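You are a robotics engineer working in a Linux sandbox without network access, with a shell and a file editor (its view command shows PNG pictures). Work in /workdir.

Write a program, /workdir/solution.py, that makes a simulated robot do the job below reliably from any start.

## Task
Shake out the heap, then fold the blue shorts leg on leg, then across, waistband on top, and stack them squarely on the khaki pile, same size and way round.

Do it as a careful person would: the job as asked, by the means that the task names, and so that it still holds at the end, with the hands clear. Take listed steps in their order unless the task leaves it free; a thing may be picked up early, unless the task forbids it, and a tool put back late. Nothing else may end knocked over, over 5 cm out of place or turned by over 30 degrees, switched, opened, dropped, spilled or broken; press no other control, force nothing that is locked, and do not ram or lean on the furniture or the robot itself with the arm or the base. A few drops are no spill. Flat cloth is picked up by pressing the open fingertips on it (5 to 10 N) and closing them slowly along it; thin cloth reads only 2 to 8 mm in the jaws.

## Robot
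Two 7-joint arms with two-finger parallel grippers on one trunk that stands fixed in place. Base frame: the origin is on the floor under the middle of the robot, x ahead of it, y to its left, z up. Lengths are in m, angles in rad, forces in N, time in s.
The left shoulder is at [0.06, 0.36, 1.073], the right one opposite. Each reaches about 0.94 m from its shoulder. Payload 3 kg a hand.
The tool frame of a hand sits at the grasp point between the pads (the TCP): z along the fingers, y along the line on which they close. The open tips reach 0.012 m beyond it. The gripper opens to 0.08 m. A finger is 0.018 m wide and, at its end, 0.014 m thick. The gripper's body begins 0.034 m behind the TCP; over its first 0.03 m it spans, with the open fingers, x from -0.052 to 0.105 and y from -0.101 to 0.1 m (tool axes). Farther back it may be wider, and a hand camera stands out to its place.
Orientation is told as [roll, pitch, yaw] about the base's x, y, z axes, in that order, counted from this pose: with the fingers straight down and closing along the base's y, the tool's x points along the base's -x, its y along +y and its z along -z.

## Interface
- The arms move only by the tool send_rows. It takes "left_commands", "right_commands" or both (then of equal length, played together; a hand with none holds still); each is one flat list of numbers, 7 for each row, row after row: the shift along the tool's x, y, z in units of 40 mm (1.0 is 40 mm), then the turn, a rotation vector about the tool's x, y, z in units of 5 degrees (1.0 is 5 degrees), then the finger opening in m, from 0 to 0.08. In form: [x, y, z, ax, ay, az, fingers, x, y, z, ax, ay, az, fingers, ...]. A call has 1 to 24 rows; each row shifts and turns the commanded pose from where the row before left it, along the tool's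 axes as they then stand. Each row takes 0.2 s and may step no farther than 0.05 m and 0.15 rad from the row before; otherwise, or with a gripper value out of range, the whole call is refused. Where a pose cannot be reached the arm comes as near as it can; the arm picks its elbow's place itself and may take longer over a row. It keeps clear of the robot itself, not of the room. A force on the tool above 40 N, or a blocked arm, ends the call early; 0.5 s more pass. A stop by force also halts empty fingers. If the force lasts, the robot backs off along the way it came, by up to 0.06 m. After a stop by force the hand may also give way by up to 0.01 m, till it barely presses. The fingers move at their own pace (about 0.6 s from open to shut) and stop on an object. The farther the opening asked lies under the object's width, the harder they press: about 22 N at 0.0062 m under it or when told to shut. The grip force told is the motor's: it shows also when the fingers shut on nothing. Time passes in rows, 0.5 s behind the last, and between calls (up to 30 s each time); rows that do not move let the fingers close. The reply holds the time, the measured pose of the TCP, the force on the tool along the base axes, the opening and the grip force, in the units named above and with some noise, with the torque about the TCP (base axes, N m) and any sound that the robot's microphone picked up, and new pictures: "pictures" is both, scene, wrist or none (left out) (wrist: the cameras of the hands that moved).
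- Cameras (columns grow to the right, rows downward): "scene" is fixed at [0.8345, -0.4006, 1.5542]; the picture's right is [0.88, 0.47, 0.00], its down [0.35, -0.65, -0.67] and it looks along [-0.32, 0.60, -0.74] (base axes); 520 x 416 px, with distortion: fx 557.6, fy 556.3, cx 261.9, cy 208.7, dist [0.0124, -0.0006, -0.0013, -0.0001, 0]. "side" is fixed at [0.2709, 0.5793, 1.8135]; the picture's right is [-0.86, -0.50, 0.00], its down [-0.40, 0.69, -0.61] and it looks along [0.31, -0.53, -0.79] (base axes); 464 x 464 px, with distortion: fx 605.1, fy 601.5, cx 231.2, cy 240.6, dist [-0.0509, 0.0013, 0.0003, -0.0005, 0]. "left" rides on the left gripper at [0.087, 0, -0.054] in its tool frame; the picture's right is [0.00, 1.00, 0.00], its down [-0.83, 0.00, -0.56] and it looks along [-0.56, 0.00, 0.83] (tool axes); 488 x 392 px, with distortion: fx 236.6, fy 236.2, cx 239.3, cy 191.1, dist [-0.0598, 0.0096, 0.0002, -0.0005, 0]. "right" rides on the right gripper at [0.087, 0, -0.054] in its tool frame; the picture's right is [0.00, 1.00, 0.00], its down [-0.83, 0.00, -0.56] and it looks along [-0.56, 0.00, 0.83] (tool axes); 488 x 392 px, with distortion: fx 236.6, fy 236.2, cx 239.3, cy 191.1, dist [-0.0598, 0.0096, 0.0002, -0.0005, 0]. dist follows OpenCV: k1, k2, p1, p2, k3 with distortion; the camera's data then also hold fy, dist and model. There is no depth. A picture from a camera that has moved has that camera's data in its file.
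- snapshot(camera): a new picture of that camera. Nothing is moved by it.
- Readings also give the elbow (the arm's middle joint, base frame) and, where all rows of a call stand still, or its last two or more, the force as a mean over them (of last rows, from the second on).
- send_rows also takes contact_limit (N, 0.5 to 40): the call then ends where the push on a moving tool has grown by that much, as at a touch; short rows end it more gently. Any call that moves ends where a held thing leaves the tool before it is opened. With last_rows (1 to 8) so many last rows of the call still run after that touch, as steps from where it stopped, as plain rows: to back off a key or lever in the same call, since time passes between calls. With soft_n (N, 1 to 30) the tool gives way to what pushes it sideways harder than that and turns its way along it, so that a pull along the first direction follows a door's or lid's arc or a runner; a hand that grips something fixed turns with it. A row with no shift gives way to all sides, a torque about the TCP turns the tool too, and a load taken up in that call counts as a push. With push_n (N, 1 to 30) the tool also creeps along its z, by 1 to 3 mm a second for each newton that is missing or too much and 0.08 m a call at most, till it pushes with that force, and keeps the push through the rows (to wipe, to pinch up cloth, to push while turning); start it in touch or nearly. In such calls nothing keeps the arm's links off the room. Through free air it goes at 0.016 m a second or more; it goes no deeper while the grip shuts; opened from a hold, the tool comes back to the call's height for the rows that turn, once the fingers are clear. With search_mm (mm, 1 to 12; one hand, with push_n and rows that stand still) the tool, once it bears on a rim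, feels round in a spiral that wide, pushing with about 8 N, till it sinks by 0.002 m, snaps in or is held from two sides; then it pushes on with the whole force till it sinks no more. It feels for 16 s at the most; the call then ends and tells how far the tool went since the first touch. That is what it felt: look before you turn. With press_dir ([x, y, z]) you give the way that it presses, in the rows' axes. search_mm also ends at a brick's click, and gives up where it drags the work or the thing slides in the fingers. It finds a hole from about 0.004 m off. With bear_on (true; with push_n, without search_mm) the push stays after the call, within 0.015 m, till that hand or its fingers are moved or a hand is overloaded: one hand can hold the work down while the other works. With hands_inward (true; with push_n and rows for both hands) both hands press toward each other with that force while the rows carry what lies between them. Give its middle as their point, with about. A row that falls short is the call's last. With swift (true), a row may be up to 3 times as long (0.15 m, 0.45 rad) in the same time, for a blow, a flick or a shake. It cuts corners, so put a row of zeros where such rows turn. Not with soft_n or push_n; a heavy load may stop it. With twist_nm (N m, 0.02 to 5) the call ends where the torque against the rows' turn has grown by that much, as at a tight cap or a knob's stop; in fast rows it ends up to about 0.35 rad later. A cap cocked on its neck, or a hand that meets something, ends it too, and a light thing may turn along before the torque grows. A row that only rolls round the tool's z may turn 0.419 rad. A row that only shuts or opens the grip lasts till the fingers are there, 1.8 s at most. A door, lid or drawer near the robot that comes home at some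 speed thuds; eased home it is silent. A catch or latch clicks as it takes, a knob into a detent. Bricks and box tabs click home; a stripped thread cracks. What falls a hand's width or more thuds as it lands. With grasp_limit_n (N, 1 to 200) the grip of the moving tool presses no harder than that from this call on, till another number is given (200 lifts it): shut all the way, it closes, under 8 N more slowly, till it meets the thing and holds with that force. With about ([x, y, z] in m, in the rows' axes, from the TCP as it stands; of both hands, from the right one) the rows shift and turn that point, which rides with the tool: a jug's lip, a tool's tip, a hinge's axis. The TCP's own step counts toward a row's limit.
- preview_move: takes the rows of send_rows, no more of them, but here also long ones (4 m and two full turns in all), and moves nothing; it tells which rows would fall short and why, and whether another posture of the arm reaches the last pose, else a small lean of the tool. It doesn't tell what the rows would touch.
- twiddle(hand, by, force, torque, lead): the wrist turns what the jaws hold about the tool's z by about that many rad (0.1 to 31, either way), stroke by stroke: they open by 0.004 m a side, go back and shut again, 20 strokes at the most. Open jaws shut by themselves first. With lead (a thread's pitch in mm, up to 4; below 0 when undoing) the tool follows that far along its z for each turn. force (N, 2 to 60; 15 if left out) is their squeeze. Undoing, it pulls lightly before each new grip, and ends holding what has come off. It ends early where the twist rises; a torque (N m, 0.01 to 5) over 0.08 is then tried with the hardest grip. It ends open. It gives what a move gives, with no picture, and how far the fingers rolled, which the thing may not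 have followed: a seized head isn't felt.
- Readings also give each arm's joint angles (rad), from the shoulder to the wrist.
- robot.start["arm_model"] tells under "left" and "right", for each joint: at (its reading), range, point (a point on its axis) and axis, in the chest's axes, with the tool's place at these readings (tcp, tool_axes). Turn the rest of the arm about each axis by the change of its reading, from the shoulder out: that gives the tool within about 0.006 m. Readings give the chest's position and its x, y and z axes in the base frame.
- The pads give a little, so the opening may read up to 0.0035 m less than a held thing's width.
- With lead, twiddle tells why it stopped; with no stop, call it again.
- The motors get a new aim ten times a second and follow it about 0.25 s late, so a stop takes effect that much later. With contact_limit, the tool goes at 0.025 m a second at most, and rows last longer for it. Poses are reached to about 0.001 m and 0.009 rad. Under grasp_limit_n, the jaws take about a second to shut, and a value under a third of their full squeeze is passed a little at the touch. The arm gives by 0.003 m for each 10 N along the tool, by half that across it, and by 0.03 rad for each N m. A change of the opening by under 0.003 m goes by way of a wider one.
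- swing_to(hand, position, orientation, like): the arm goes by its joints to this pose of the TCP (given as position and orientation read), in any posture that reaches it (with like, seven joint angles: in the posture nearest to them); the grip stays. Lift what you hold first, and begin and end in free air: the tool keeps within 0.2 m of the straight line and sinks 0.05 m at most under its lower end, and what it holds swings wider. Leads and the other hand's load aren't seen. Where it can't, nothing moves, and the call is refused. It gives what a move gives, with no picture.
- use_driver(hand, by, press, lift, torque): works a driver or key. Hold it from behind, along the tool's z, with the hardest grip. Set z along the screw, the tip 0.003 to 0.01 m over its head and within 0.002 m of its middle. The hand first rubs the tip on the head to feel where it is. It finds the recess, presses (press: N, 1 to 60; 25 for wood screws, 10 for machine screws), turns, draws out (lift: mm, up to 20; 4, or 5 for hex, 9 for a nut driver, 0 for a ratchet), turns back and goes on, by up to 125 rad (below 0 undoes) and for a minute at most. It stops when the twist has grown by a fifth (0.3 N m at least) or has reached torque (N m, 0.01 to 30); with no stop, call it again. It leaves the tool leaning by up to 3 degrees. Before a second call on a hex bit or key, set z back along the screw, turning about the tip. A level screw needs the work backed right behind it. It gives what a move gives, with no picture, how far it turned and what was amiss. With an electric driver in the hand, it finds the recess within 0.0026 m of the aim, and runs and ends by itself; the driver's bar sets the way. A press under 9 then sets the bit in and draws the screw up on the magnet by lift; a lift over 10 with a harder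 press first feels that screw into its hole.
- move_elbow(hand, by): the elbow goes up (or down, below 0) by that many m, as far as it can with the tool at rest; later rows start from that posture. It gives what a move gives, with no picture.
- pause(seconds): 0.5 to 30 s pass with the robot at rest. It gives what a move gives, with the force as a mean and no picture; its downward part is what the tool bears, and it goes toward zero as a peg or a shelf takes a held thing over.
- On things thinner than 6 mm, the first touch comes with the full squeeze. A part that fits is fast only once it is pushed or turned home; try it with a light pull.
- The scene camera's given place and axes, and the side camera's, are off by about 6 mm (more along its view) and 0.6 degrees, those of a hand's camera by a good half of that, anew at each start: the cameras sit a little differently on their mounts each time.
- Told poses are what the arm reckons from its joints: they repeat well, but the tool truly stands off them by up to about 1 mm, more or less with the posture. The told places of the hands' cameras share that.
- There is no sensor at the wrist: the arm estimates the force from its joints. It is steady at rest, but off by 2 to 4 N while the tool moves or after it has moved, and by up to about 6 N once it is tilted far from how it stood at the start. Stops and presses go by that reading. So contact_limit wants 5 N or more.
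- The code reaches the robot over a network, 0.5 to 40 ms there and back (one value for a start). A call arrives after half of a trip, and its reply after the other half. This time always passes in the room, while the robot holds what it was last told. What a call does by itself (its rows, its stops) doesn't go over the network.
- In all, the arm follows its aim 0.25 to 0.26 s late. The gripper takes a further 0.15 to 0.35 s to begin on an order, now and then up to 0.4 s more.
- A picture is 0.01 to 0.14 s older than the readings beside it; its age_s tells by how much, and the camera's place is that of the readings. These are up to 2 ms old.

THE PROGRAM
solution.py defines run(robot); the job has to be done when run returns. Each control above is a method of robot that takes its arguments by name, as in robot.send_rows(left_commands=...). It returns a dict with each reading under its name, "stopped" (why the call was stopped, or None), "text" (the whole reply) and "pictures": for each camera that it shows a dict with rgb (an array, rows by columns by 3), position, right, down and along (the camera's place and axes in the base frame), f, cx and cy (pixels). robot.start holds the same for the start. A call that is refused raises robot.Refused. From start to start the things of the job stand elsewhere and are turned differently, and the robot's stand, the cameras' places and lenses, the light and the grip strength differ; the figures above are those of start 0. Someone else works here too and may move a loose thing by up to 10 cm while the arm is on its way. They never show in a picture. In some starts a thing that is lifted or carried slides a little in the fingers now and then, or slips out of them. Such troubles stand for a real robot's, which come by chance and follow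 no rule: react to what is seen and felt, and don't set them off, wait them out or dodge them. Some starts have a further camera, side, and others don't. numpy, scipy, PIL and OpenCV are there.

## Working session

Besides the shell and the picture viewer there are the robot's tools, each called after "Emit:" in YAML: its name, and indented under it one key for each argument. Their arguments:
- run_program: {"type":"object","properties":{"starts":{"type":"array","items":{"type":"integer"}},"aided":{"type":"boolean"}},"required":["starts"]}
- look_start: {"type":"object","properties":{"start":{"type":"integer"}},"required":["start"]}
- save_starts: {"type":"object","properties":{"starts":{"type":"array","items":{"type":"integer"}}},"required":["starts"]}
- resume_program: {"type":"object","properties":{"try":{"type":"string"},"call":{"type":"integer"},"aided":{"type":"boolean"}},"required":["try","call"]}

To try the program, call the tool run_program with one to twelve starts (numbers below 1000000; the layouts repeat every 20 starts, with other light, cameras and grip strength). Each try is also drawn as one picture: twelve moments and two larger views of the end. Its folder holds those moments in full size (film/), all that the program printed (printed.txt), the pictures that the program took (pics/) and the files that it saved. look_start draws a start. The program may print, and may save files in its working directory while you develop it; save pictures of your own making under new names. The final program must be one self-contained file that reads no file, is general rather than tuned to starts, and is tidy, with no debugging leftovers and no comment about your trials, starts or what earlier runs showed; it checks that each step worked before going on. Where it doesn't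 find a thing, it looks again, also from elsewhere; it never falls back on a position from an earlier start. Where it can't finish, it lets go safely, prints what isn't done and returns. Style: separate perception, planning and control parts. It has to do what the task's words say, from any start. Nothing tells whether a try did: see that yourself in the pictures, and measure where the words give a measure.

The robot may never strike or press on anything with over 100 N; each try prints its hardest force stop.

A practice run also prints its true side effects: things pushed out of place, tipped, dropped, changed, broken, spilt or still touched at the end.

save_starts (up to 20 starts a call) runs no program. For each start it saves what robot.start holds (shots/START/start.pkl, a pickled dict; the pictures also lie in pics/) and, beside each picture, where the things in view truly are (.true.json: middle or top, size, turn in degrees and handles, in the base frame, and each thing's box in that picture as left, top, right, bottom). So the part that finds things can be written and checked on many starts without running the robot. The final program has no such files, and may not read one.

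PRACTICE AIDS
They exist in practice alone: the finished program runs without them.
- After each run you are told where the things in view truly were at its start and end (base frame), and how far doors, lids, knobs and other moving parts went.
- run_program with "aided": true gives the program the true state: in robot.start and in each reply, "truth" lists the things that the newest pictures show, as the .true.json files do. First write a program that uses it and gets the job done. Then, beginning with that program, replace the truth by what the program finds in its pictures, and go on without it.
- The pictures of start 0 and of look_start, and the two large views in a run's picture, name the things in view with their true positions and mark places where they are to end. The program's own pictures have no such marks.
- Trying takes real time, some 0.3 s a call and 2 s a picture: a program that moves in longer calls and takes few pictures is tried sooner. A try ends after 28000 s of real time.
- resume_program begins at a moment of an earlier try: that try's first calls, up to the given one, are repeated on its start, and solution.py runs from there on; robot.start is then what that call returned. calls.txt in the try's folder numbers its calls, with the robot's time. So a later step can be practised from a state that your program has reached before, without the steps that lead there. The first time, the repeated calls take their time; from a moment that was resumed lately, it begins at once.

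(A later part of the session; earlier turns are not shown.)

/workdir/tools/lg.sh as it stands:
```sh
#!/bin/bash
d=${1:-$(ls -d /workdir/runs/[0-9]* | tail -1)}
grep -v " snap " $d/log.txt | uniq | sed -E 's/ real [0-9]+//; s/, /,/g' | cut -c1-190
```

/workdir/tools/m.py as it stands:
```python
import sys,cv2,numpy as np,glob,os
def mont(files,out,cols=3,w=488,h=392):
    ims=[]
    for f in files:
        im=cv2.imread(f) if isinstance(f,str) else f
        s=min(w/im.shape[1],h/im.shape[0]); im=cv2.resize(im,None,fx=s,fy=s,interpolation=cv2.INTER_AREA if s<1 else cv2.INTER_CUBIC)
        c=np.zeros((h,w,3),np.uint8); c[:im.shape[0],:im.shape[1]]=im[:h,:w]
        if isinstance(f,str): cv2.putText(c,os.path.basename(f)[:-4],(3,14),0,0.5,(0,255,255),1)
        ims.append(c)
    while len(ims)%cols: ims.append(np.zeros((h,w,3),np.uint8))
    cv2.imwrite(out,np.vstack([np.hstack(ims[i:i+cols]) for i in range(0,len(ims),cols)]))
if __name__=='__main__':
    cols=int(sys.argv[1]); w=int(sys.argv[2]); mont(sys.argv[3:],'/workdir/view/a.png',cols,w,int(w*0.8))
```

View /workdir/view/a.png

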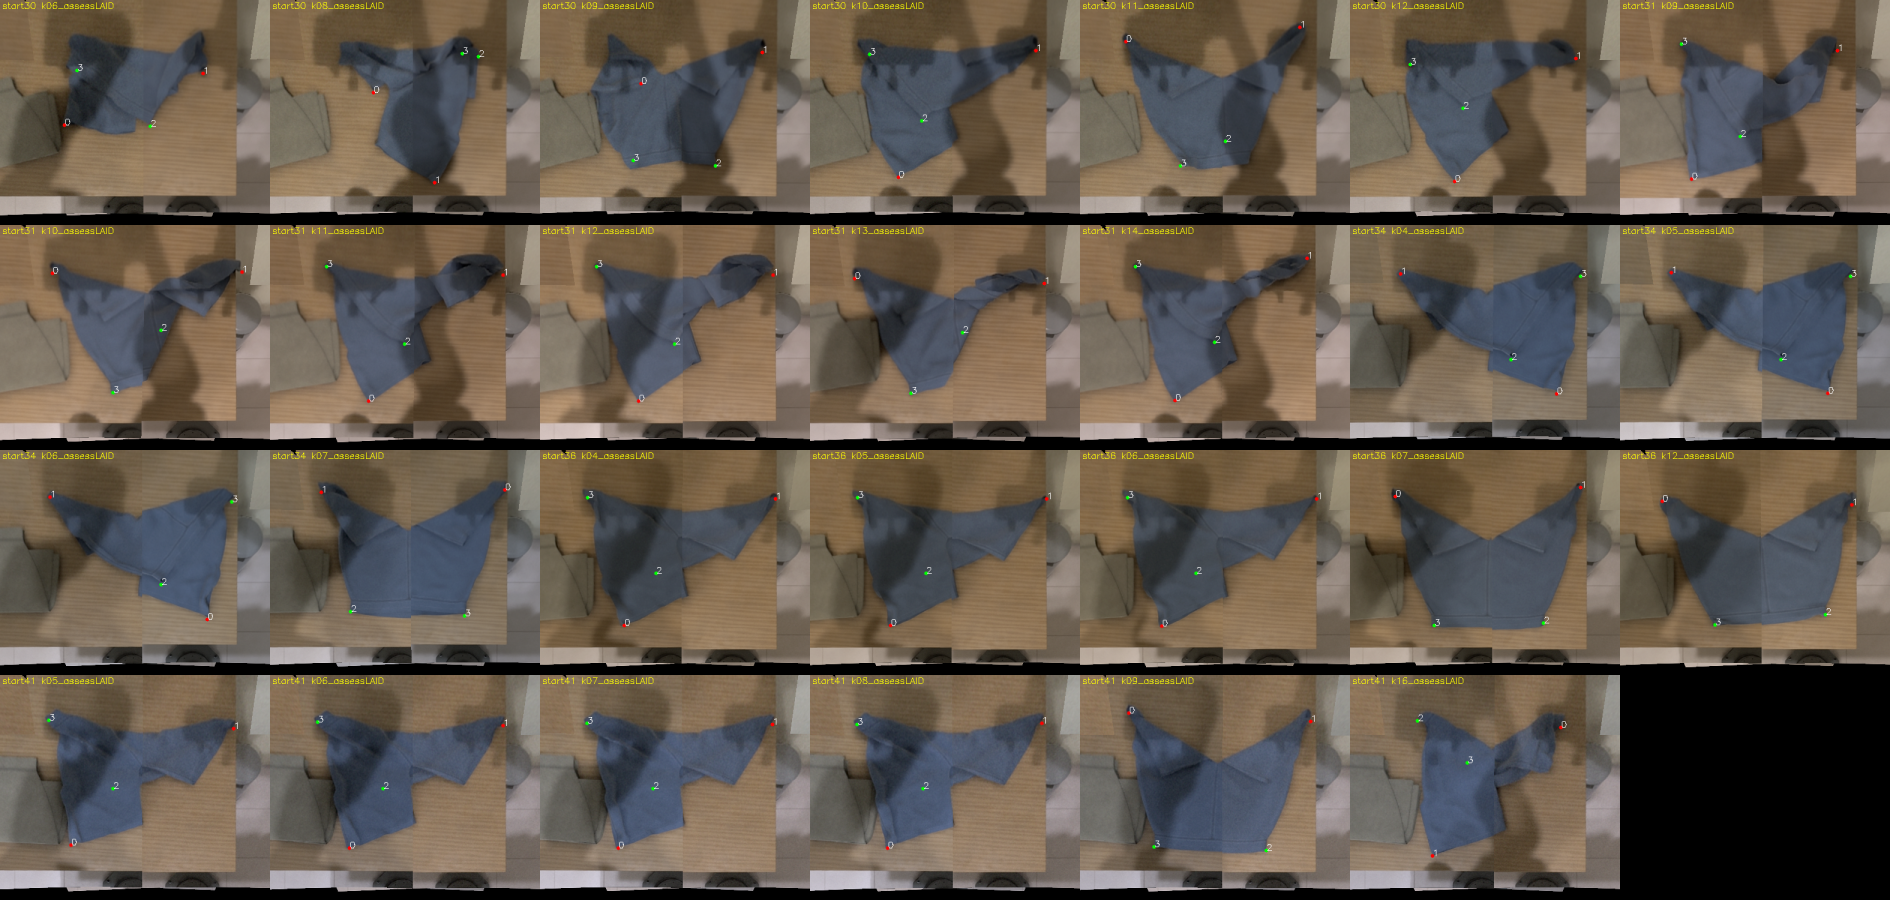

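```bash
cd /workdir; python tools/kv.py 6 315 '018*/k*assessFLAT.pkl'; python tools/cls.py '018*/k*assessFLAT.pkl' | sed 's/diag.*tip//'
```

```text
018_start32/k07_assessFLAT A0.189 far ['3:6', '2:5'] near None  ['1:1'] flat 17.9/62 [0.856 0.141] -2
018_start32/k08_assessFLAT A0.191 far ['3:6', '2:5'] near None  ['1:5'] flat 17.2/64 [0.842 0.143] -2
018_start32/k09_assessFLAT A0.195 far ['3:6', '2:5'] near None  ['1:9'] flat 14.7/53 [0.84  0.139] -0
018_start32/k10_assessFLAT A0.196 far ['3:6', '2:5'] near None  ['1:9'] flat 13.9/52 [0.838 0.143] -0
018_start32/k11_assessFLAT A0.198 far ['3:5', '2:5'] near None  ['1:19'] flat 13.8/59 [0.835 0.143] -0
018_start33/k06_assessFLAT A0.222 far ['2:1', '3:1'] near None  ['1:2'] flat 3.7/15 [0.8   0.141] 1
018_start34/k08_assessFLAT A0.223 far ['2:4', '3:5'] near None  ['1:3'] flat 4.7/19 [0.802 0.142] 2
018_start35/k07_assessFLAT A0.222 far ['3:1', '2:1'] near None  ['0:2'] flat 3.2/21 [0.786 0.148] 2
018_start36/k08_assessFLAT A0.196 far ['3:1', '2:0'] near None  ['1:0'] flat 14.0/69 [0.795 0.133] -1
018_start36/k09_assessFLAT A0.211 far ['3:0', '2:1'] near None  ['0:5'] flat 7.0/30 [0.792 0.138] 2
018_start36/k13_assessFLAT A0.202 far ['3:1', '2:1'] near None  ['0:1'] flat 12.4/59 [0.804 0.144] 2
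018_start36/k14_assessFLAT A0.206 far ['3:0', '2:1'] near None  ['0:6'] flat 8.2/42 [0.801 0.139] 1
018_start36/k15_assessFLAT A0.217 far ['3:1', '2:0'] near None  ['0:6'] flat 4.2/20 [0.808 0.141] 3
018_start37/k11_assessFLAT A0.204 far ['2:1', '3:0'] near None  ['0:16'] flat 11.7/97 [0.797 0.13 ] -1
018_start37/k12_assessFLAT A0.218 far ['2:1', '3:1'] near None  ['0:16'] flat 4.5/17 [0.798 0.129] -1
018_start38/k08_assessFLAT A0.202 far ['3:3', '2:0'] near None  ['1:0'] flat 12.3/69 [0.803 0.146] -2
018_start38/k09_assessFLAT A0.196 far ['3:2', '2:1'] near None  ['0:8'] flat 18.3/98 [0.776 0.146] 2
018_start38/k10_assessFLAT A0.206 far ['3:1', '2:1'] near None  ['0:4'] flat 11.1/66 [0.785 0.146] -0
018_start39/k06_assessFLAT A0.200 far ['2:1', '3:0'] near None  ['0:0'] flat 13.6/76 [0.771 0.148] 0
018_start39/k07_assessFLAT A0.216 far ['2:1', '3:1'] near None  ['0:2'] flat 7.8/35 [0.785 0.148] -0
018_start39/k08_assessFLAT A0.215 far ['2:1', '3:1'] near None  ['0:1'] flat 8.5/37 [0.783 0.146] -1
018_start39/k09_assessFLAT A0.217 far ['2:2', '3:1'] near None  ['0:17'] flat 7.9/33 [0.782 0.144] -0
018_start40/k09_assessFLAT A0.134 far ['1:12', '3:15'] near None  ['0:15']
018_start40/k10_assessFLAT A0.140 far None near None  ['0:15']
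018_start41/k10_assessFLAT A0.224 far ['3:2', '2:1'] near None  ['0:1'] flat 5.0/20 [0.791 0.136] 2
```

View /workdir/view/a.png

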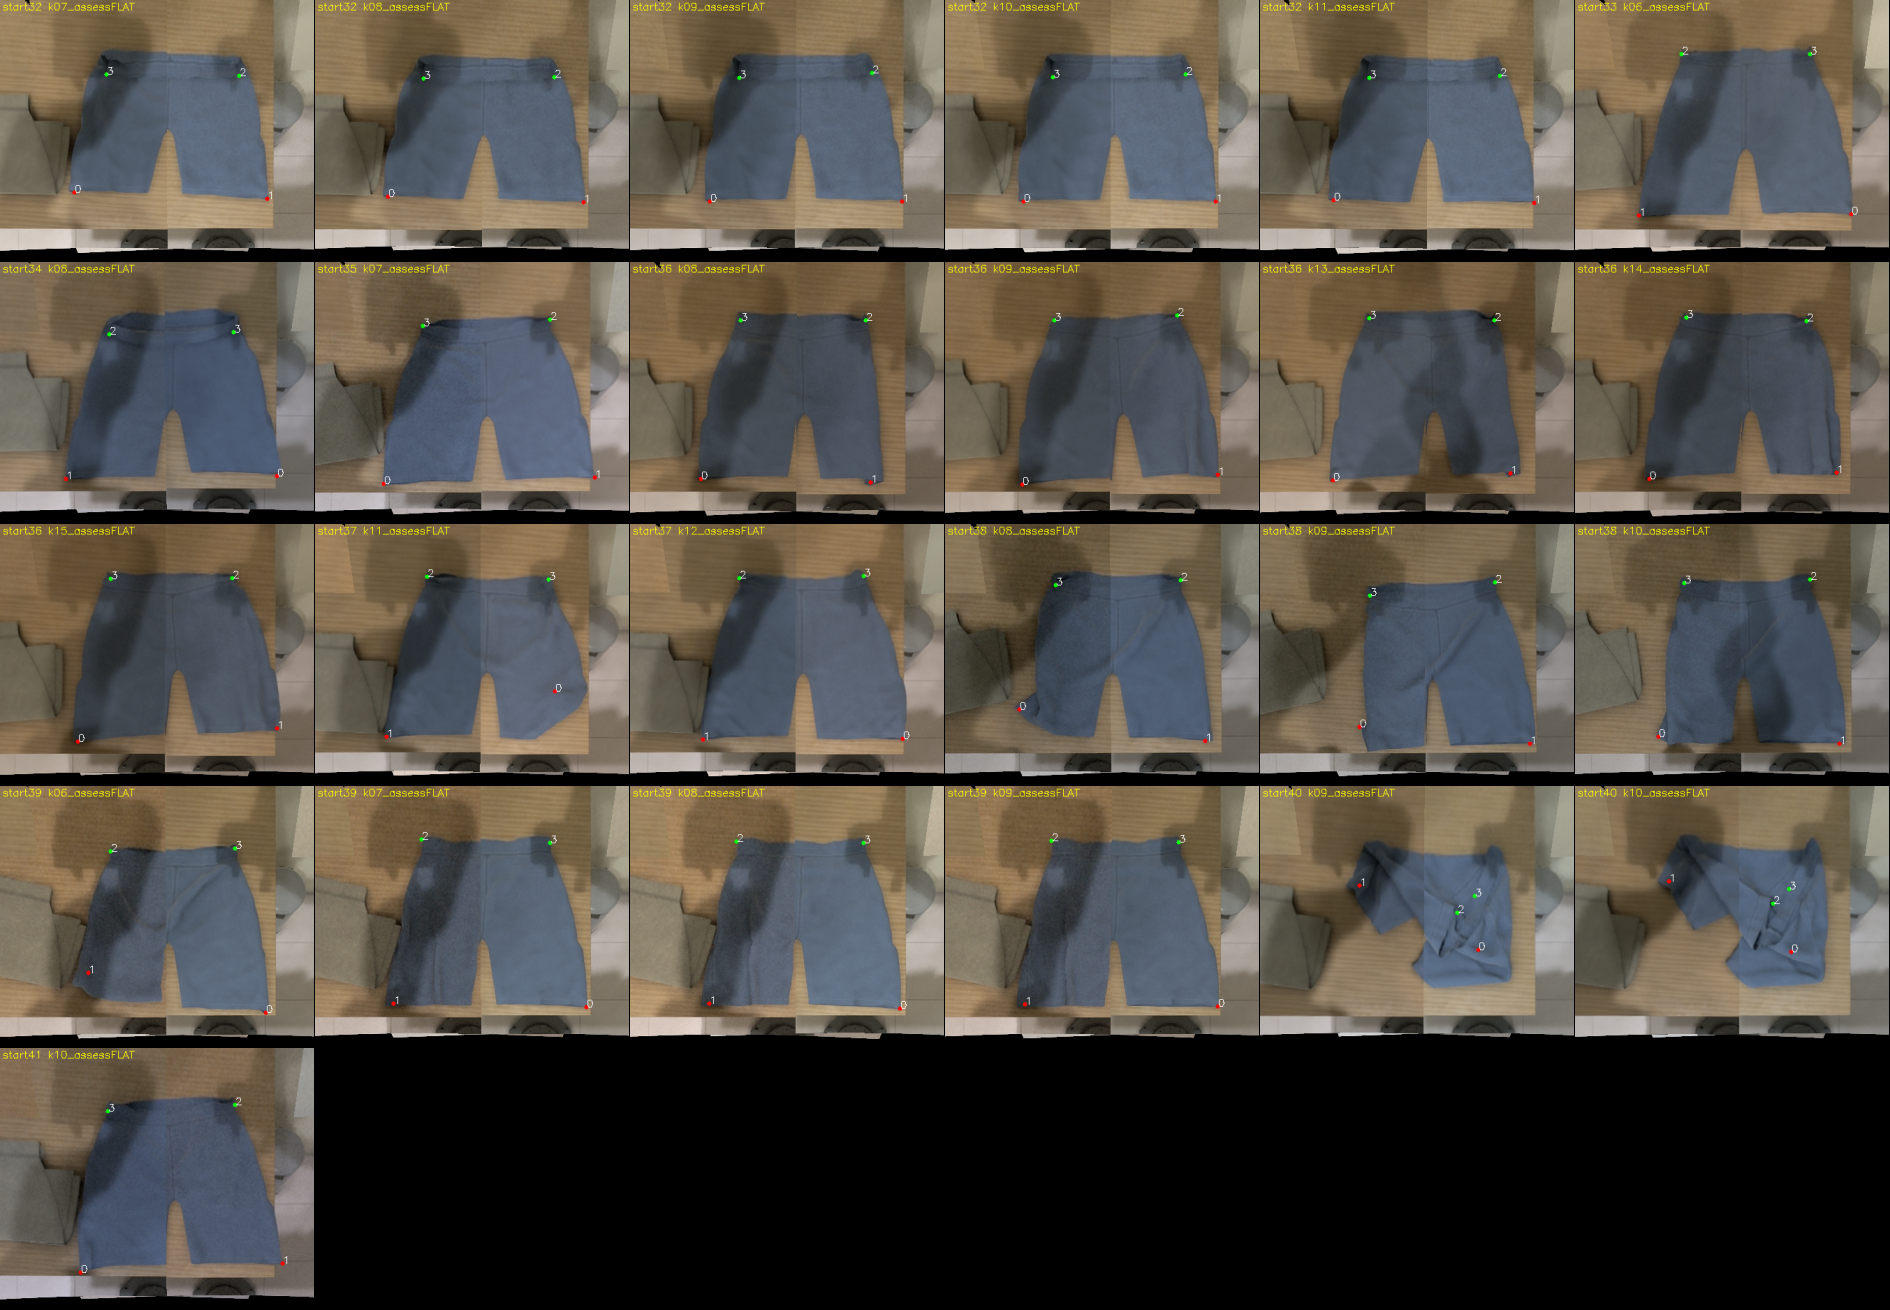

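```bash
cd /workdir; python tools/pv.py 4 470 '018*/k*stack.pkl'
```

```text
start33/k08_stack A0.068 4.7/19 e[ -42. -221.   52.  214.] mis [ -32. -230.   -4.] [0.496, 0.381, 0.771] ([0.546, 0.587, 0.774], -85.0) [0.538 0.584] 4.9
start33/k09_stack A0.065 18.7/101 e[ -1. -38. -27. 133.] mis [ 23. -45.  24.] [0.542, 0.53, 0.793] ([0.546, 0.588, 0.774], -85.0) [0.537 0.586] 4.8
start34/k10_stack A0.069 5.3/30 e[ -47. -219.   49.  199.] mis [ -48. -221.   -2.] [0.484, 0.383, 0.772] ([0.546, 0.58, 0.774], -89.0) [0.54 0.58] 0.8
start34/k11_stack A0.068 16.0/107 e[ 13. -45. -16. 144.] mis [ 15. -51.   9.] [0.53, 0.52, 0.794] ([0.547, 0.583, 0.774], -90.0) [0.54 0.58] 0.8
start35/k09_stack A0.071 4.1/19 e[ -32. -223.   53.  217.] mis [ -14. -231.   -5.] [0.485, 0.38, 0.772] ([0.516, 0.585, 0.774], -80.0) [0.508 0.582] 9.4
start35/k10_stack A0.064 17.4/81 e[  8. -45. -26. 123.] mis [ 30. -50.  23.] [0.516, 0.533, 0.795] ([0.516, 0.585, 0.774], -80.0) [0.507 0.583] 9.6
start37/k14_stack A0.069 4.7/17 e[ -41. -229.   50.  223.] mis [ -61. -232.   -3.] [0.416, 0.35, 0.77] ([0.494, 0.557, 0.774], -93.0) [0.487 0.553] -2.4
start37/k15_stack A0.071 4.5/22 e[ -5. -18.   7.  28.] mis [-10. -24.  -6.] [0.465, 0.552, 0.792] ([0.494, 0.557, 0.774], -93.0) [0.487 0.553] -2.4
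start37/k16_stack A0.072 6.1/27 e[ -1. -13.   2.  26.] mis [ -4. -15.   0.] [0.469, 0.558, 0.792] ([0.494, 0.557, 0.774], -93.0) [0.487 0.553] -2.4
start37/k17_stack A0.071 6.2/23 e[ -1. -12.   2.  26.] mis [ -4. -18.  -1.] [0.469, 0.558, 0.792] ([0.494, 0.557, 0.774], -93.0) [0.487 0.553] -2.4
start37/k18_stack A0.072 6.5/24 e[ -0. -11.   2.  27.] mis [ -4. -17.   0.] [0.469, 0.558, 0.792] ([0.494, 0.557, 0.774], -93.0) [0.487 0.553] -2.4
start37/k19_stack A0.072 6.4/24 e[ -0. -11.   2.  26.] mis [ -4. -16.  -0.] [0.47, 0.558, 0.792] ([0.494, 0.557, 0.774], -93.0) [0.487 0.553] -2.4
```

View /workdir/view/a.png

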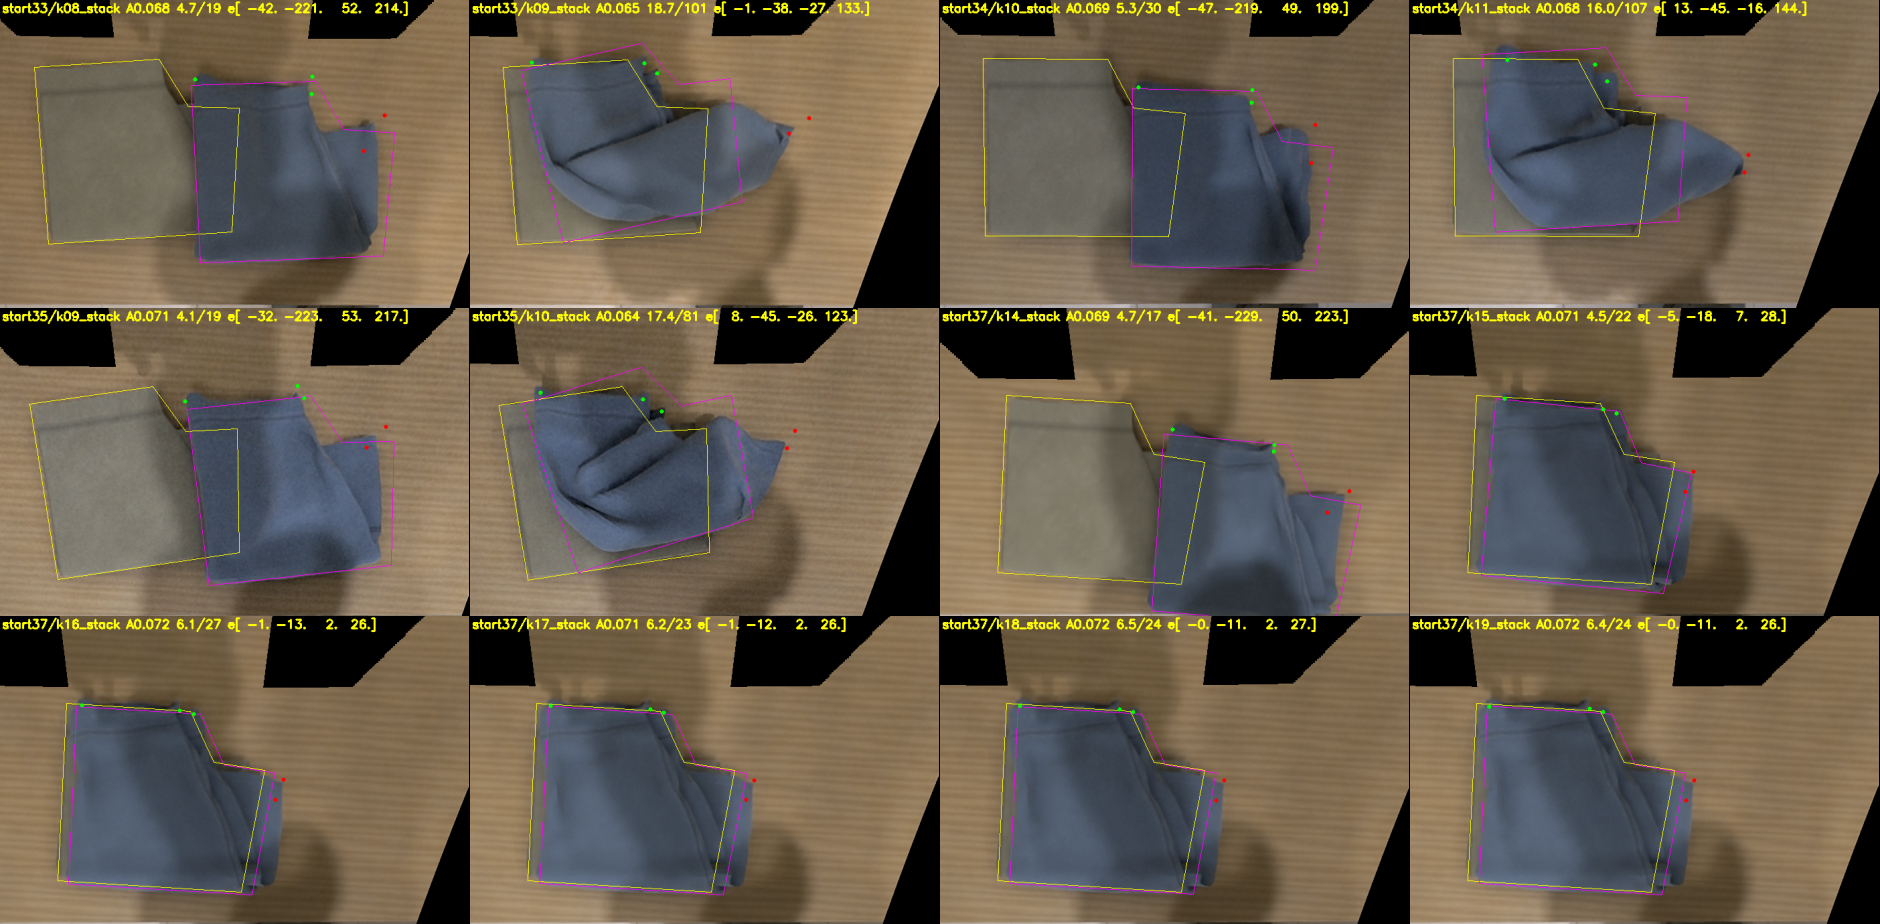

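```bash
cd /workdir; for s in 33 34 35 37; do echo == $s; tools/lg.sh runs/018_start$s | sed -n '/STEP fold_across/,/STEP pick_up/p' | grep -v "^   q" | sed -E 's/ R\[0.42.*//' | head -$([ $s = 37 ] && echo 75 || echo 42); done
```

```text
== 33
STEP fold_across after call 59 t 148.0
#60 send 7r t 150.2 L[0.5049,0.1433,0.9983] g0.08 F[-0.7,-2.3,-0.3] R[0.5102,-0.1368,1.0007] g0.08 F[-1.0,-0.8,-1.1]
#61 send 6r t 151.9 L[0.5351,0.1026,0.7683] g0.076 F[-1.7,-1.7,3.7] R[0.5408,-0.0971,0.769] g0.076 F[-0.4,0.3,0.6]
   T [[0.339,-0.165,0.758],[0.372,-0.132,0.769],[0.791,-0.041,0.78],[0.798,-0.043,0.77]] neck [0.804,0.136,0.76] open 0.47 top 0.791
#62 send 8r t 156.0 L[0.5385,0.1017,0.7698] g0.007 F[-3.7,-0.2,13.7] R[0.5388,-0.0957,0.7679] g0.009 F[2.4,-0.6,9.9]
   T [[0.363,-0.165,0.758],[0.395,-0.13,0.77],[0.766,-0.046,0.781],[0.774,-0.048,0.77]] neck [0.782,0.132,0.763] open 0.42 top 0.794
#63 send 7r t 157.9 L[0.5602,0.1261,1.0357] g0.0067 F[-1.1,-3.7,-2.0] R[0.5634,-0.0703,1.0383] g0.0085 F[0.1,-0.2,-2.6]
   T [[0.567,-0.123,0.841],[0.519,-0.098,0.876],[0.573,-0.03,0.796],[0.552,-0.028,0.789]] neck [0.563,0.147,0.776] open 0.08 top 1.056
#64 send 10r t 160.9 L[0.6719,0.491,1.0476] g0.0067 F[-1.5,-3.0,-1.5] R[0.6876,0.2962,1.0467] g0.0075 F[-0.9,-0.4,0.8]
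   T [[0.739,0.253,0.856],[0.684,0.267,0.881],[0.753,0.344,0.823],[0.726,0.346,0.807]] neck [0.727,0.521,0.799] open 0.1 top 1.064
#65 send 13r t 164.2 L[0.3976,0.467,0.8142] g0.0067 F[-0.6,-2.1,-0.3] R[0.413,0.2698,0.8022] g0.0072 F[0.7,-0.5,-1.5]
   T [[0.588,0.225,0.762],[0.535,0.257,0.751],[0.646,0.334,0.775],[0.62,0.335,0.772]] neck [0.642,0.509,0.794] open 0.27 top 0.831
#66 send 5r t 166.7 L[0.3855,0.4659,0.9221] g0.08 F[-0.9,-1.4,-1.0] R[0.4006,0.2686,0.91] g0.08 F[0.2,-1.6,1.3]
   T [[0.588,0.226,0.762],[0.535,0.257,0.751],[0.646,0.334,0.774],[0.62,0.335,0.772]] neck [0.642,0.509,0.794] open 0.29 top 0.806
#67 send 2r t 167.6 L[0.4356,0.5256,0.9788] g0.08 F[-2.4,-2.2,-1.0] R[0.4511,0.2096,0.9787] g0.08 F[-0.7,-0.3,-0.5]
STEP stack after call 67 t 167.6
#68 send 7r t 169.9 L[0.4986,0.4808,1.1184] g0.08 F[-0.9,-1.2,0.4]
KEEP 8 stack after call 69
>> Far,left,near and right edge beyond the pile's,in mm: [ -42. -221.   52.  214.]
#70 send 7r t 172.2 L[0.4993,0.4812,0.8058] g0.0629 F[-1.2,-2.6,1.3]
   T [[0.588,0.226,0.762],[0.535,0.257,0.751],[0.646,0.334,0.774],[0.62,0.335,0.772]] neck [0.641,0.509,0.795] open 0.29 top 0.806
#71 send 1r t 173.2 L[0.4993,0.4813,0.8043] g0.0629 F[-2.5,-1.6,2.1]
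    | stopped in row 1 (left hand): the force on the tool changed by as much as was asked; the commanded pose now lies on the row's line,as far along as the tool got
   T [[0.588,0.226,0.762],[0.535,0.257,0.751],[0.646,0.334,0.774],[0.62,0.335,0.772]] neck [0.641,0.509,0.795] open 0.29 top 0.806
#72 send 8r t 175.3 L[0.5012,0.4548,0.804] g0.007 F[-0.8,2.7,7.9]
   T [[0.588,0.226,0.762],[0.535,0.257,0.751],[0.647,0.335,0.775],[0.621,0.336,0.773]] neck [0.627,0.51,0.792] open 0.27 top 0.818
#73 send 9r t 177.7 L[0.5304,0.6819,0.8067] g0.0067 F[1.0,-3.9,-1.2]
   T [[0.584,0.294,0.758],[0.559,0.327,0.779],[0.664,0.541,0.81],[0.651,0.521,0.801]] neck [0.666,0.708,0.787] open 0.28 top 0.83
#74 send 5r t 180.3 L[0.5295,0.6979,0.9154] g0.0798 F[-1.8,-0.7,-1.4]
   T [[0.584,0.294,0.756],[0.561,0.324,0.778],[0.666,0.54,0.809],[0.651,0.521,0.801]] neck [0.667,0.708,0.786] open 0.28 top 0.83
STEP stack after call 74 t 180.3
#75 send 5r t 181.8 L[0.4986,0.5845,1.117] g0.0798 F[-0.1,-1.7,-0.5]
KEEP 9 stack after call 76
>> The pack is out of shape.
STEP assess after call 76 t 181.8
#77 send 5r t 183.6 L[0.4406,0.3303,1.1694] g0.0798 F[0.4,-1.9,0.0] R[0.44,-0.0195,1.17] g0.08 F[0.3,-1.7,-1.0]
KEEP 10 assessHALF after call 79
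STEP pick_up after call 79 t 183.6
== 34
STEP fold_across after call 71 t 164.0
#72 send 7r t 166.3 L[0.5115,0.1411,0.9988] g0.0796 F[-1.3,1.3,-0.3] R[0.5148,-0.1347,0.9996] g0.08 F[-1.8,2.9,0.5]
#73 send 6r t 168.0 L[0.5423,0.1006,0.7689] g0.0756 F[0.5,2.8,2.2] R[0.5459,-0.0954,0.7687] g0.076 F[-0.8,0.2,1.8]
   T [[0.34,-0.163,0.755],[0.372,-0.142,0.774],[0.78,-0.041,0.765],[0.771,-0.048,0.774]] neck [0.7,0.121,0.758] open 0.46 top 0.793
#74 send 8r t 174.0 L[0.5452,0.0997,0.7684] g0.008 F[1.8,1.2,8.0] R[0.5441,-0.0937,0.7669] g0.007 F[-1.0,0.9,9.1]
   T [[0.362,-0.162,0.757],[0.395,-0.132,0.775],[0.763,-0.04,0.769],[0.753,-0.048,0.775]] neck [0.68,0.12,0.757] open 0.42 top 0.795
#75 send 7r t 175.9 L[0.5675,0.1255,1.0375] g0.0074 F[1.4,2.1,-2.5] R[0.5699,-0.0689,1.0378] g0.0068 F[-0.5,1.7,-4.0]
   T [[0.566,-0.124,0.836],[0.521,-0.095,0.874],[0.594,-0.031,0.798],[0.58,-0.018,0.789]] neck [0.588,0.127,0.783] open 0.1 top 1.055
#76 send 10r t 179.5 L[0.6654,0.4796,1.0471] g0.0068 F[-1.5,-0.8,-2.7] R[0.6696,0.2847,1.0458] g0.0066 F[0.9,3.0,-1.1]
   T [[0.716,0.244,0.847],[0.664,0.249,0.88],[0.73,0.322,0.821],[0.713,0.336,0.806]] neck [0.723,0.488,0.803] open 0.11 top 1.063
#77 send 13r t 183.4 L[0.3892,0.475,0.8149] g0.0068 F[0.4,-0.6,0.1] R[0.3936,0.2807,0.8007] g0.0064 F[0.5,3.3,-1.3]
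   T [[0.574,0.24,0.758],[0.517,0.246,0.751],[0.626,0.334,0.762],[0.606,0.335,0.773]] neck [0.63,0.504,0.79] open 0.27 top 0.832
#78 send 5r t 186.0 L[0.3784,0.4743,0.9225] g0.0796 F[-0.8,-0.1,-1.1] R[0.3822,0.2805,0.9087] g0.0796 F[-0.3,2.4,-0.4]
   T [[0.574,0.24,0.759],[0.517,0.246,0.751],[0.626,0.334,0.762],[0.607,0.335,0.773]] neck [0.63,0.504,0.79] open 0.29 top 0.807
#79 send 2r t 187.6 L[0.4285,0.5344,0.9795] g0.0796 F[-2.1,-1.3,-1.3] R[0.4324,0.2213,0.9776] g0.0796 F[-1.2,1.0,-1.3]
STEP stack after call 79 t 187.6
#80 send 7r t 190.3 L[0.5004,0.4806,1.1188] g0.0796 F[-0.3,-1.6,-1.0]
KEEP 10 stack after call 81
>> Far,left,near and right edge beyond the pile's,in mm: [ -47. -219.   49.  199.]
#82 send 7r t 192.6 L[0.4902,0.4897,0.8057] g0.0626 F[-1.3,0.6,1.5]
   T [[0.574,0.24,0.759],[0.517,0.246,0.751],[0.627,0.334,0.762],[0.607,0.335,0.773]] neck [0.629,0.504,0.791] open 0.29 top 0.807
#83 send 1r t 193.6 L[0.4907,0.4898,0.8043] g0.0628 F[-0.8,1.7,2.3]
    | stopped in row 1 (left hand): the force on the tool changed by as much as was asked; the commanded pose now lies on the row's line,as far along as the tool got
   T [[0.574,0.24,0.759],[0.517,0.246,0.751],[0.627,0.334,0.762],[0.607,0.335,0.773]] neck [0.629,0.504,0.791] open 0.29 top 0.806
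#84 send 8r t 196.3 L[0.491,0.4634,0.8033] g0.0096 F[-0.9,7.2,8.2]
   T [[0.574,0.24,0.759],[0.517,0.246,0.751],[0.627,0.334,0.762],[0.607,0.335,0.773]] neck [0.623,0.505,0.79] open 0.28 top 0.81
#85 send 9r t 198.6 L[0.5368,0.6821,0.8087] g0.0088 F[-0.5,-1.5,-1.4]
   T [[0.53,0.296,0.753],[0.505,0.303,0.79],[0.663,0.524,0.794],[0.637,0.508,0.814]] neck [0.671,0.655,0.785] open 0.27 top 0.837
#86 send 5r t 201.4 L[0.5378,0.6963,0.9161] g0.08 F[-0.9,1.4,-1.2]
   T [[0.529,0.295,0.752],[0.503,0.301,0.787],[0.664,0.524,0.794],[0.639,0.506,0.814]] neck [0.671,0.655,0.786] open 0.28 top 0.837
STEP stack after call 86 t 201.4
#87 send 5r t 203.7 L[0.5007,0.5776,1.118] g0.08 F[0.8,2.0,-1.0] R[0.4198,-0.2491,1.0996] g0.0796 F[-1.3,1.5,-0.1]
KEEP 11 stack after call 88
>> The pack is out of shape.
STEP assess after call 88 t 203.7
#89 send 5r t 206.2 L[0.4402,0.3283,1.1691] g0.08 F[0.8,0.4,-0.8] R[0.442,-0.0203,1.1685] g0.0796 F[-2.3,1.2,-0.7]
KEEP 12 assessHALF after call 91
STEP pick_up after call 91 t 206.2
== 35
STEP fold_across after call 64 t 153.9
#65 send 7r t 157.0 L[0.4959,0.1405,1.0] g0.0796 F[-1.1,0.4,1.7] R[0.4984,-0.1333,1.0002] g0.08 F[0.4,0.0,1.0]
#66 send 6r t 159.6 L[0.5253,0.1005,0.769] g0.0756 F[-1.0,1.5,4.7] R[0.5298,-0.0948,0.7691] g0.076 F[-0.4,1.9,0.6]
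   T [[0.35,-0.156,0.766],[0.334,-0.172,0.756],[0.79,-0.047,0.768],[0.789,-0.035,0.78]] neck [0.797,0.137,0.758] open 0.47 top 0.792
#67 send 8r t 165.2 L[0.528,0.0999,0.7686] g0.0073 F[-1.2,0.4,8.8] R[0.5287,-0.094,0.7676] g0.0124 F[0.7,0.5,8.7]
   T [[0.372,-0.149,0.769],[0.355,-0.171,0.757],[0.774,-0.046,0.769],[0.769,-0.035,0.783]] neck [0.779,0.133,0.767] open 0.43 top 0.793
#68 send 7r t 167.1 L[0.5528,0.1254,1.0396] g0.0069 F[0.5,-0.3,-0.2] R[0.5529,-0.0707,1.0383] g0.007 F[0.5,2.9,-0.6]
   T [[0.51,-0.108,0.873],[0.542,-0.128,0.838],[0.554,-0.015,0.774],[0.573,-0.017,0.787]] neck [0.572,0.151,0.778] open 0.08 top 1.056
#69 send 10r t 169.6 L[0.6494,0.5019,1.0486] g0.0067 F[0.0,-1.1,0.6] R[0.6769,0.3094,1.051] g0.0067 F[-0.7,2.5,-0.2]
   T [[0.699,0.286,0.88],[0.738,0.258,0.862],[0.744,0.37,0.8],[0.759,0.366,0.821]] neck [0.735,0.535,0.806] open 0.12 top 1.065
#70 send 13r t 174.2 L[0.3773,0.4581,0.8156] g0.0066 F[1.3,0.4,1.6] R[0.4052,0.2656,0.8022] g0.0066 F[-0.2,1.3,-1.0]
   T [[0.552,0.253,0.751],[0.582,0.224,0.76],[0.625,0.346,0.766],[0.643,0.356,0.775]] neck [0.621,0.523,0.799] open 0.27 top 0.831
#71 send 5r t 178.7 L[0.3823,0.4611,0.923] g0.08 F[-0.3,1.0,1.5] R[0.3937,0.2629,0.911] g0.0796 F[-0.7,-0.2,0.2]
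   T [[0.552,0.253,0.751],[0.583,0.224,0.76],[0.626,0.346,0.766],[0.644,0.356,0.774]] neck [0.621,0.524,0.798] open 0.29 top 0.811
#72 send 2r t 180.8 L[0.4069,0.4912,0.9501] g0.08 F[-0.6,1.9,0.4] R[0.4433,0.2036,0.9785] g0.0796 F[-0.7,0.3,-0.3]
>> Setback: the left arm fell short of its path.
STEP stack after call 72 t 180.8
#73 swin 0r t 185.4 L[0.46,0.3,1.12] g0.08 F[-1.8,1.6,1.9] R[0.4438,0.2025,0.9795] g0.0796 F[-0.2,0.8,0.1]
#74 send 9r t 187.8 L[0.4671,0.4822,1.119] g0.08 F[-1.5,1.0,1.6] R[0.4178,-0.2512,1.0981] g0.0796 F[-0.7,1.5,1.3]
KEEP 9 stack after call 75
>> Far,left,near and right edge beyond the pile's,in mm: [ -32. -223.   53.  217.]
#76 send 7r t 190.0 L[0.4776,0.4746,0.8057] g0.0628 F[-1.0,0.1,3.0] R[0.4185,-0.252,1.098] g0.0796 F[-1.5,0.8,0.8]
   T [[0.552,0.253,0.751],[0.583,0.224,0.76],[0.626,0.346,0.766],[0.644,0.355,0.774]] neck [0.621,0.523,0.799] open 0.29 top 0.81
#77 send 1r t 191.1 L[0.4783,0.4747,0.8032] g0.0628 F[-0.4,0.0,4.3] R[0.4183,-0.252,1.098] g0.0796 F[0.0,0.1,1.4]
    | stopped in row 1 (left hand): the force on the tool changed by as much as was asked; the commanded pose now lies on the row's line,as far along as the tool got
   T [[0.552,0.253,0.751],[0.583,0.224,0.76],[0.626,0.346,0.766],[0.645,0.355,0.773]] neck [0.621,0.523,0.799] open 0.29 top 0.81
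#78 send 8r t 193.3 L[0.4822,0.4487,0.8039] g0.009 F[-1.2,5.7,8.6] R[0.4184,-0.2519,1.098] g0.0796 F[-0.5,0.1,-1.0]
   T [[0.552,0.253,0.751],[0.583,0.224,0.76],[0.626,0.345,0.766],[0.645,0.356,0.773]] neck [0.609,0.524,0.796] open 0.28 top 0.82
#79 send 9r t 195.6 L[0.4923,0.6769,0.8077] g0.0076 F[-2.0,-1.2,0.7] R[0.4186,-0.252,1.0979] g0.0796 F[-0.1,-0.1,-0.1]
   T [[0.552,0.328,0.765],[0.577,0.315,0.754],[0.605,0.515,0.802],[0.623,0.543,0.81]] neck [0.634,0.695,0.784] open 0.26 top 0.844
#80 send 5r t 198.1 L[0.4899,0.6923,0.9153] g0.0798 F[-1.1,0.0,2.3] R[0.4185,-0.252,1.0979] g0.0796 F[-1.2,-1.2,0.7]
   T [[0.551,0.327,0.765],[0.577,0.315,0.754],[0.606,0.514,0.801],[0.624,0.542,0.809]] neck [0.634,0.695,0.785] open 0.27 top 0.845
STEP stack after call 80 t 198.1
#81 send 5r t 199.6 L[0.4672,0.5833,1.1182] g0.0798 F[-1.3,1.3,0.6] R[0.4187,-0.2516,1.098] g0.0796 F[1.7,0.9,-1.2]
KEEP 10 stack after call 82
>> The pack is out of shape.
STEP assess after call 82 t 199.6
#83 send 5r t 201.2 L[0.4389,0.3312,1.1708] g0.0798 F[0.0,0.7,1.8] R[0.4388,-0.0217,1.169] g0.0796 F[-1.9,1.1,0.1]
KEEP 11 assessHALF after call 85
STEP pick_up after call 85 t 201.2
== 37
STEP fold_across after call 110 t 303.9
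#111 send 7r t 306.2 L[0.4992,0.1508,0.9987] g0.0801 F[0.5,-0.5,1.0] R[0.5027,-0.14,1.0002] g0.0801 F[-0.1,2.8,0.8]
#112 send 6r t 307.9 L[0.5299,0.1085,0.7682] g0.0759 F[-1.7,1.7,6.0] R[0.5329,-0.1009,0.7685] g0.0759 F[0.9,0.4,1.4]
   T [[0.333,-0.163,0.762],[0.358,-0.131,0.776],[0.782,-0.04,0.786],[0.804,-0.042,0.769]] neck [0.8,0.124,0.769] open 0.49 top 0.787
#113 send 8r t 313.4 L[0.5335,0.1089,0.7691] g0.0086 F[1.5,-0.5,9.5] R[0.5317,-0.0994,0.7683] g0.0077 F[2.3,3.6,10.0]
   T [[0.359,-0.166,0.763],[0.387,-0.123,0.777],[0.754,-0.043,0.786],[0.776,-0.045,0.769]] neck [0.775,0.121,0.77] open 0.43 top 0.795
#114 send 7r t 315.3 L[0.5546,0.1334,1.038] g0.0081 F[-1.9,-3.1,0.3] R[0.5565,-0.0754,1.037] g0.0073 F[-0.1,4.0,-3.1]
   T [[0.567,-0.116,0.842],[0.524,-0.089,0.875],[0.58,-0.017,0.802],[0.556,-0.013,0.779]] neck [0.573,0.145,0.784] open 0.08 top 1.059
#115 send 9r t 317.6 L[0.6079,0.4424,1.0478] g0.0073 F[-3.9,-2.2,-1.3] R[0.5958,0.2351,1.049] g0.0073 F[2.0,3.8,0.1]
   T [[0.652,0.185,0.866],[0.604,0.216,0.888],[0.694,0.283,0.837],[0.675,0.289,0.807]] neck [0.693,0.445,0.811] open 0.12 top 1.065
#116 send 13r t 321.9 L[0.3318,0.4563,0.8171] g0.0073 F[0.3,-2.0,1.3] R[0.3208,0.2477,0.8024] g0.007 F[3.0,4.4,0.7]
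   T [[0.486,0.189,0.763],[0.455,0.222,0.751],[0.553,0.302,0.799],[0.544,0.303,0.776]] neck [0.579,0.453,0.792] open 0.27 top 0.832
#117 send 5r t 324.6 L[0.3742,0.4765,0.9236] g0.0796 F[-1.1,2.7,-0.7] R[0.3095,0.2473,0.9105] g0.0801 F[0.5,1.8,1.5]
   T [[0.487,0.189,0.763],[0.455,0.222,0.751],[0.556,0.301,0.796],[0.546,0.302,0.775]] neck [0.579,0.453,0.791] open 0.3 top 0.81
#118 send 2r t 326.5 L[0.3866,0.4912,0.9349] g0.0796 F[0.0,0.8,-0.1] R[0.3343,0.2176,0.9447] g0.0801 F[2.0,2.9,1.9]
>> Setback: the left arm fell short of its path.
STEP stack after call 118 t 326.5
#119 send 1r t 327.4 L[0.4014,0.4517,0.9492] g0.0796 F[-1.6,2.2,-0.6] R[0.3346,0.217,0.945] g0.0801 F[2.7,2.5,0.7]
#120 swin 0r t 332.1 L[0.4605,0.3005,1.12] g0.0796 F[-0.5,0.8,-0.1] R[0.3347,0.2173,0.9449] g0.0801 F[3.0,2.0,-0.3]
#121 send 7r t 334.0 L[0.4464,0.452,1.1202] g0.0796 F[-1.2,0.4,0.0] R[0.4174,-0.2506,1.1] g0.0801 F[1.2,1.2,1.3]
KEEP 14 stack after call 122
>> Far,left,near and right edge beyond the pile's,in mm: [ -41. -229.   50.  223.]
#123 send 7r t 336.3 L[0.4351,0.4491,0.8068] g0.0627 F[-0.3,-0.4,0.6] R[0.4177,-0.2508,1.0998] g0.0801 F[1.4,1.2,0.3]
   T [[0.487,0.189,0.763],[0.455,0.222,0.751],[0.556,0.301,0.796],[0.546,0.302,0.775]] neck [0.579,0.453,0.792] open 0.3 top 0.811
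#124 send 1r t 337.3 L[0.4349,0.4491,0.8034] g0.0627 F[-1.7,0.4,2.6] R[0.4175,-0.2508,1.0998] g0.0801 F[1.0,1.7,0.0]
    | stopped in row 1 (left hand): the force on the tool changed by as much as was asked; the commanded pose now lies on the row's line,as far along as the tool got
   T [[0.487,0.189,0.763],[0.455,0.222,0.751],[0.556,0.301,0.796],[0.546,0.302,0.775]] neck [0.579,0.453,0.792] open 0.3 top 0.811
#125 send 8r t 340.0 L[0.4343,0.4222,0.8033] g0.0059 F[0.8,5.3,5.3] R[0.4175,-0.2507,1.0998] g0.0801 F[0.3,0.5,-0.6]
   T [[0.487,0.189,0.763],[0.455,0.222,0.751],[0.557,0.303,0.796],[0.547,0.302,0.775]] neck [0.563,0.46,0.79] open 0.28 top 0.818
#126 send 9r t 342.3 L[0.4917,0.653,0.8089] g0.0057 F[-2.2,-2.9,-0.5] R[0.4177,-0.251,1.0997] g0.0801 F[0.7,0.1,0.2]
   T [[0.516,0.377,0.766],[0.486,0.389,0.766],[0.605,0.515,0.818],[0.602,0.492,0.8]] neck [0.625,0.659,0.784] open 0.3 top 0.824
#127 send 5r t 345.1 L[0.4922,0.6673,0.917] g0.0801 F[-1.9,-0.2,0.5] R[0.4176,-0.2507,1.0998] g0.0801 F[0.5,-0.3,0.0]
   T [[0.516,0.377,0.766],[0.486,0.389,0.766],[0.609,0.512,0.816],[0.603,0.492,0.799]] neck [0.625,0.659,0.784] open 0.31 top 0.818
STEP stack after call 127 t 345.1
#128 send 5r t 346.7 L[0.4476,0.5522,1.1185] g0.0801 F[-1.3,0.8,-0.9] R[0.4178,-0.2503,1.0998] g0.0801 F[0.7,1.0,-0.6]
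KEEP 15 stack after call 129
>> Far,left,near and right edge beyond the pile's,in mm: [ -5. -18.   7.  28.]
#130 send 7r t 348.9 L[0.5173,0.6614,0.8054] g0.048 F[-0.1,0.2,2.4] R[0.4175,-0.2509,1.0998] g0.0801 F[0.8,0.7,0.8]
   T [[0.516,0.377,0.766],[0.486,0.389,0.766],[0.609,0.512,0.816],[0.603,0.492,0.799]] neck [0.625,0.659,0.784] open 0.31 top 0.818
#131 send 1r t 349.9 L[0.5176,0.662,0.8028] g0.048 F[-1.9,0.2,2.3] R[0.4174,-0.2508,1.0998] g0.0801 F[-0.1,0.6,0.2]
    | stopped in row 1 (left hand): the force on the tool changed by as much as was asked; the commanded pose now lies on the row's line,as far along as the tool got
   T [[0.516,0.377,0.766],[0.486,0.389,0.766],[0.609,0.512,0.816],[0.603,0.492,0.799]] neck [0.625,0.659,0.784] open 0.31 top 0.818
#132 send 8r t 352.1 L[0.5173,0.6433,0.802] g0.0077 F[-0.5,3.8,10.2] R[0.4175,-0.2508,1.0999] g0.0801 F[0.9,1.0,-1.0]
   T [[0.516,0.377,0.766],[0.486,0.389,0.766],[0.61,0.512,0.816],[0.605,0.492,0.799]] neck [0.622,0.662,0.785] open 0.3 top 0.82
#133 send 2r t 353.1 L[0.521,0.6655,0.807] g0.007 F[-0.5,-0.7,0.9] R[0.4176,-0.2507,1.0998] g0.0801 F[0.6,0.9,-0.7]
   T [[0.516,0.377,0.766],[0.486,0.388,0.767],[0.617,0.533,0.817],[0.613,0.512,0.8]] neck [0.626,0.678,0.784] open 0.3 top 0.824
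#134 send 5r t 355.1 L[0.5223,0.6807,0.9156] g0.0801 F[-1.3,0.5,-0.4] R[0.4178,-0.2506,1.0997] g0.0801 F[0.8,1.2,-0.5]
   T [[0.516,0.377,0.766],[0.486,0.389,0.766],[0.619,0.532,0.815],[0.614,0.511,0.799]] neck [0.627,0.678,0.784] open 0.31 top 0.821
STEP stack after call 134 t 355.1
#135 send 5r t 356.8 L[0.4458,0.5507,1.1184] g0.0801 F[-2.8,-0.9,0.8] R[0.4174,-0.2509,1.0998] g0.0801 F[-0.5,-0.3,0.3]
KEEP 16 stack after call 136
>> Far,left,near and right edge beyond the pile's,in mm: [ -1. -13.   2.  26.]
#137 send 7r t 358.9 L[0.4775,0.6707,0.8051] g0.048 F[-3.4,-0.3,1.8] R[0.4176,-0.2508,1.0998] g0.0801 F[0.9,0.9,0.1]
#138 send 1r t 359.9 L[0.4772,0.6705,0.8032] g0.048 F[-1.1,0.2,2.6] R[0.4175,-0.2507,1.0998] g0.0801 F[0.3,0.5,0.0]
    | stopped in row 1 (left hand): the force on the tool changed by as much as was asked; the commanded pose now lies on the row's line,as far along as the tool got
   T [[0.516,0.377,0.766],[0.486,0.388,0.766],[0.619,0.532,0.816],[0.614,0.511,0.799]] neck [0.627,0.678,0.784] open 0.31 top 0.821
#139 send 8r t 362.1 L[0.4768,0.6512,0.8037] g0.0068 F[0.1,7.0,8.0] R[0.4176,-0.2508,1.0998] g0.0801 F[0.9,-1.0,0.1]
   T [[0.516,0.377,0.766],[0.486,0.389,0.766],[0.621,0.531,0.815],[0.616,0.51,0.799]] neck [0.624,0.681,0.784] open 0.3 top 0.821
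#140 send 2r t 363.0 L[0.4799,0.6639,0.8088] g0.0064 F[-2.2,-2.7,1.5] R[0.4175,-0.251,1.0998] g0.0801 F[0.0,-0.5,0.8]
   T [[0.515,0.376,0.767],[0.485,0.388,0.766],[0.619,0.532,0.816],[0.615,0.512,0.801]] neck [0.626,0.68,0.783] open 0.3 top 0.828
#141 send 5r t 365.4 L[0.4803,0.6798,0.9167] g0.0801 F[-2.4,1.3,-0.9] R[0.4176,-0.2507,1.0998] g0.0801 F[-0.1,-0.1,-0.4]
   T [[0.515,0.376,0.766],[0.486,0.388,0.766],[0.621,0.531,0.815],[0.616,0.511,0.8]] neck [0.626,0.68,0.784] open 0.31 top 0.821
STEP stack after call 141 t 365.4
#142 send 5r t 366.9 L[0.4464,0.5521,1.1186] g0.0801 F[0.5,0.5,0.8] R[0.4179,-0.2505,1.0997] g0.0801 F[-0.4,-0.6,-0.9]
KEEP 17 stack after call 143
>> Far,left,near and right edge beyond the pile's,in mm: [ -1. -12.   2.  26.]
#144 send 7r t 369.1 L[0.4786,0.6674,0.8059] g0.048 F[-1.5,1.2,2.4] R[0.4176,-0.2508,1.0998] g0.0801 F[0.2,0.3,0.8]
   T [[0.515,0.376,0.766],[0.486,0.388,0.766],[0.621,0.531,0.815],[0.616,0.511,0.8]] neck [0.626,0.68,0.784] open 0.31 top 0.821
#145 send 1r t 370.2 L[0.479,0.6677,0.8035] g0.048 F[1.1,-1.3,3.8] R[0.4176,-0.2507,1.0998] g0.0801 F[0.0,0.0,1.0]
    | stopped in row 1 (left hand): the force on the tool changed by as much as was asked; the commanded pose now lies on the row's line,as far along as the tool got
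   T [[0.515,0.376,0.766],[0.486,0.388,0.766],[0.621,0.531,0.815],[0.616,0.511,0.8]] neck [0.626,0.68,0.784] open 0.31 top 0.821
#146 send 8r t 372.4 L[0.4777,0.6484,0.8021] g0.0079 F[-1.9,5.6,6.9] R[0.4175,-0.2508,1.0998] g0.0801 F[0.6,0.8,0.5]
   T [[0.515,0.376,0.766],[0.486,0.388,0.766],[0.622,0.531,0.816],[0.617,0.511,0.8]] neck [0.622,0.682,0.785] open 0.3 top 0.82
#147 send 2r t 373.3 L[0.4814,0.6636,0.809] g0.0079 F[-1.8,-0.7,0.3] R[0.4176,-0.251,1.0998] g0.0801 F[0.7,1.3,-0.1]
   T [[0.515,0.376,0.767],[0.485,0.388,0.766],[0.62,0.533,0.816],[0.616,0.512,0.801]] neck [0.626,0.681,0.783] open 0.3 top 0.829
```

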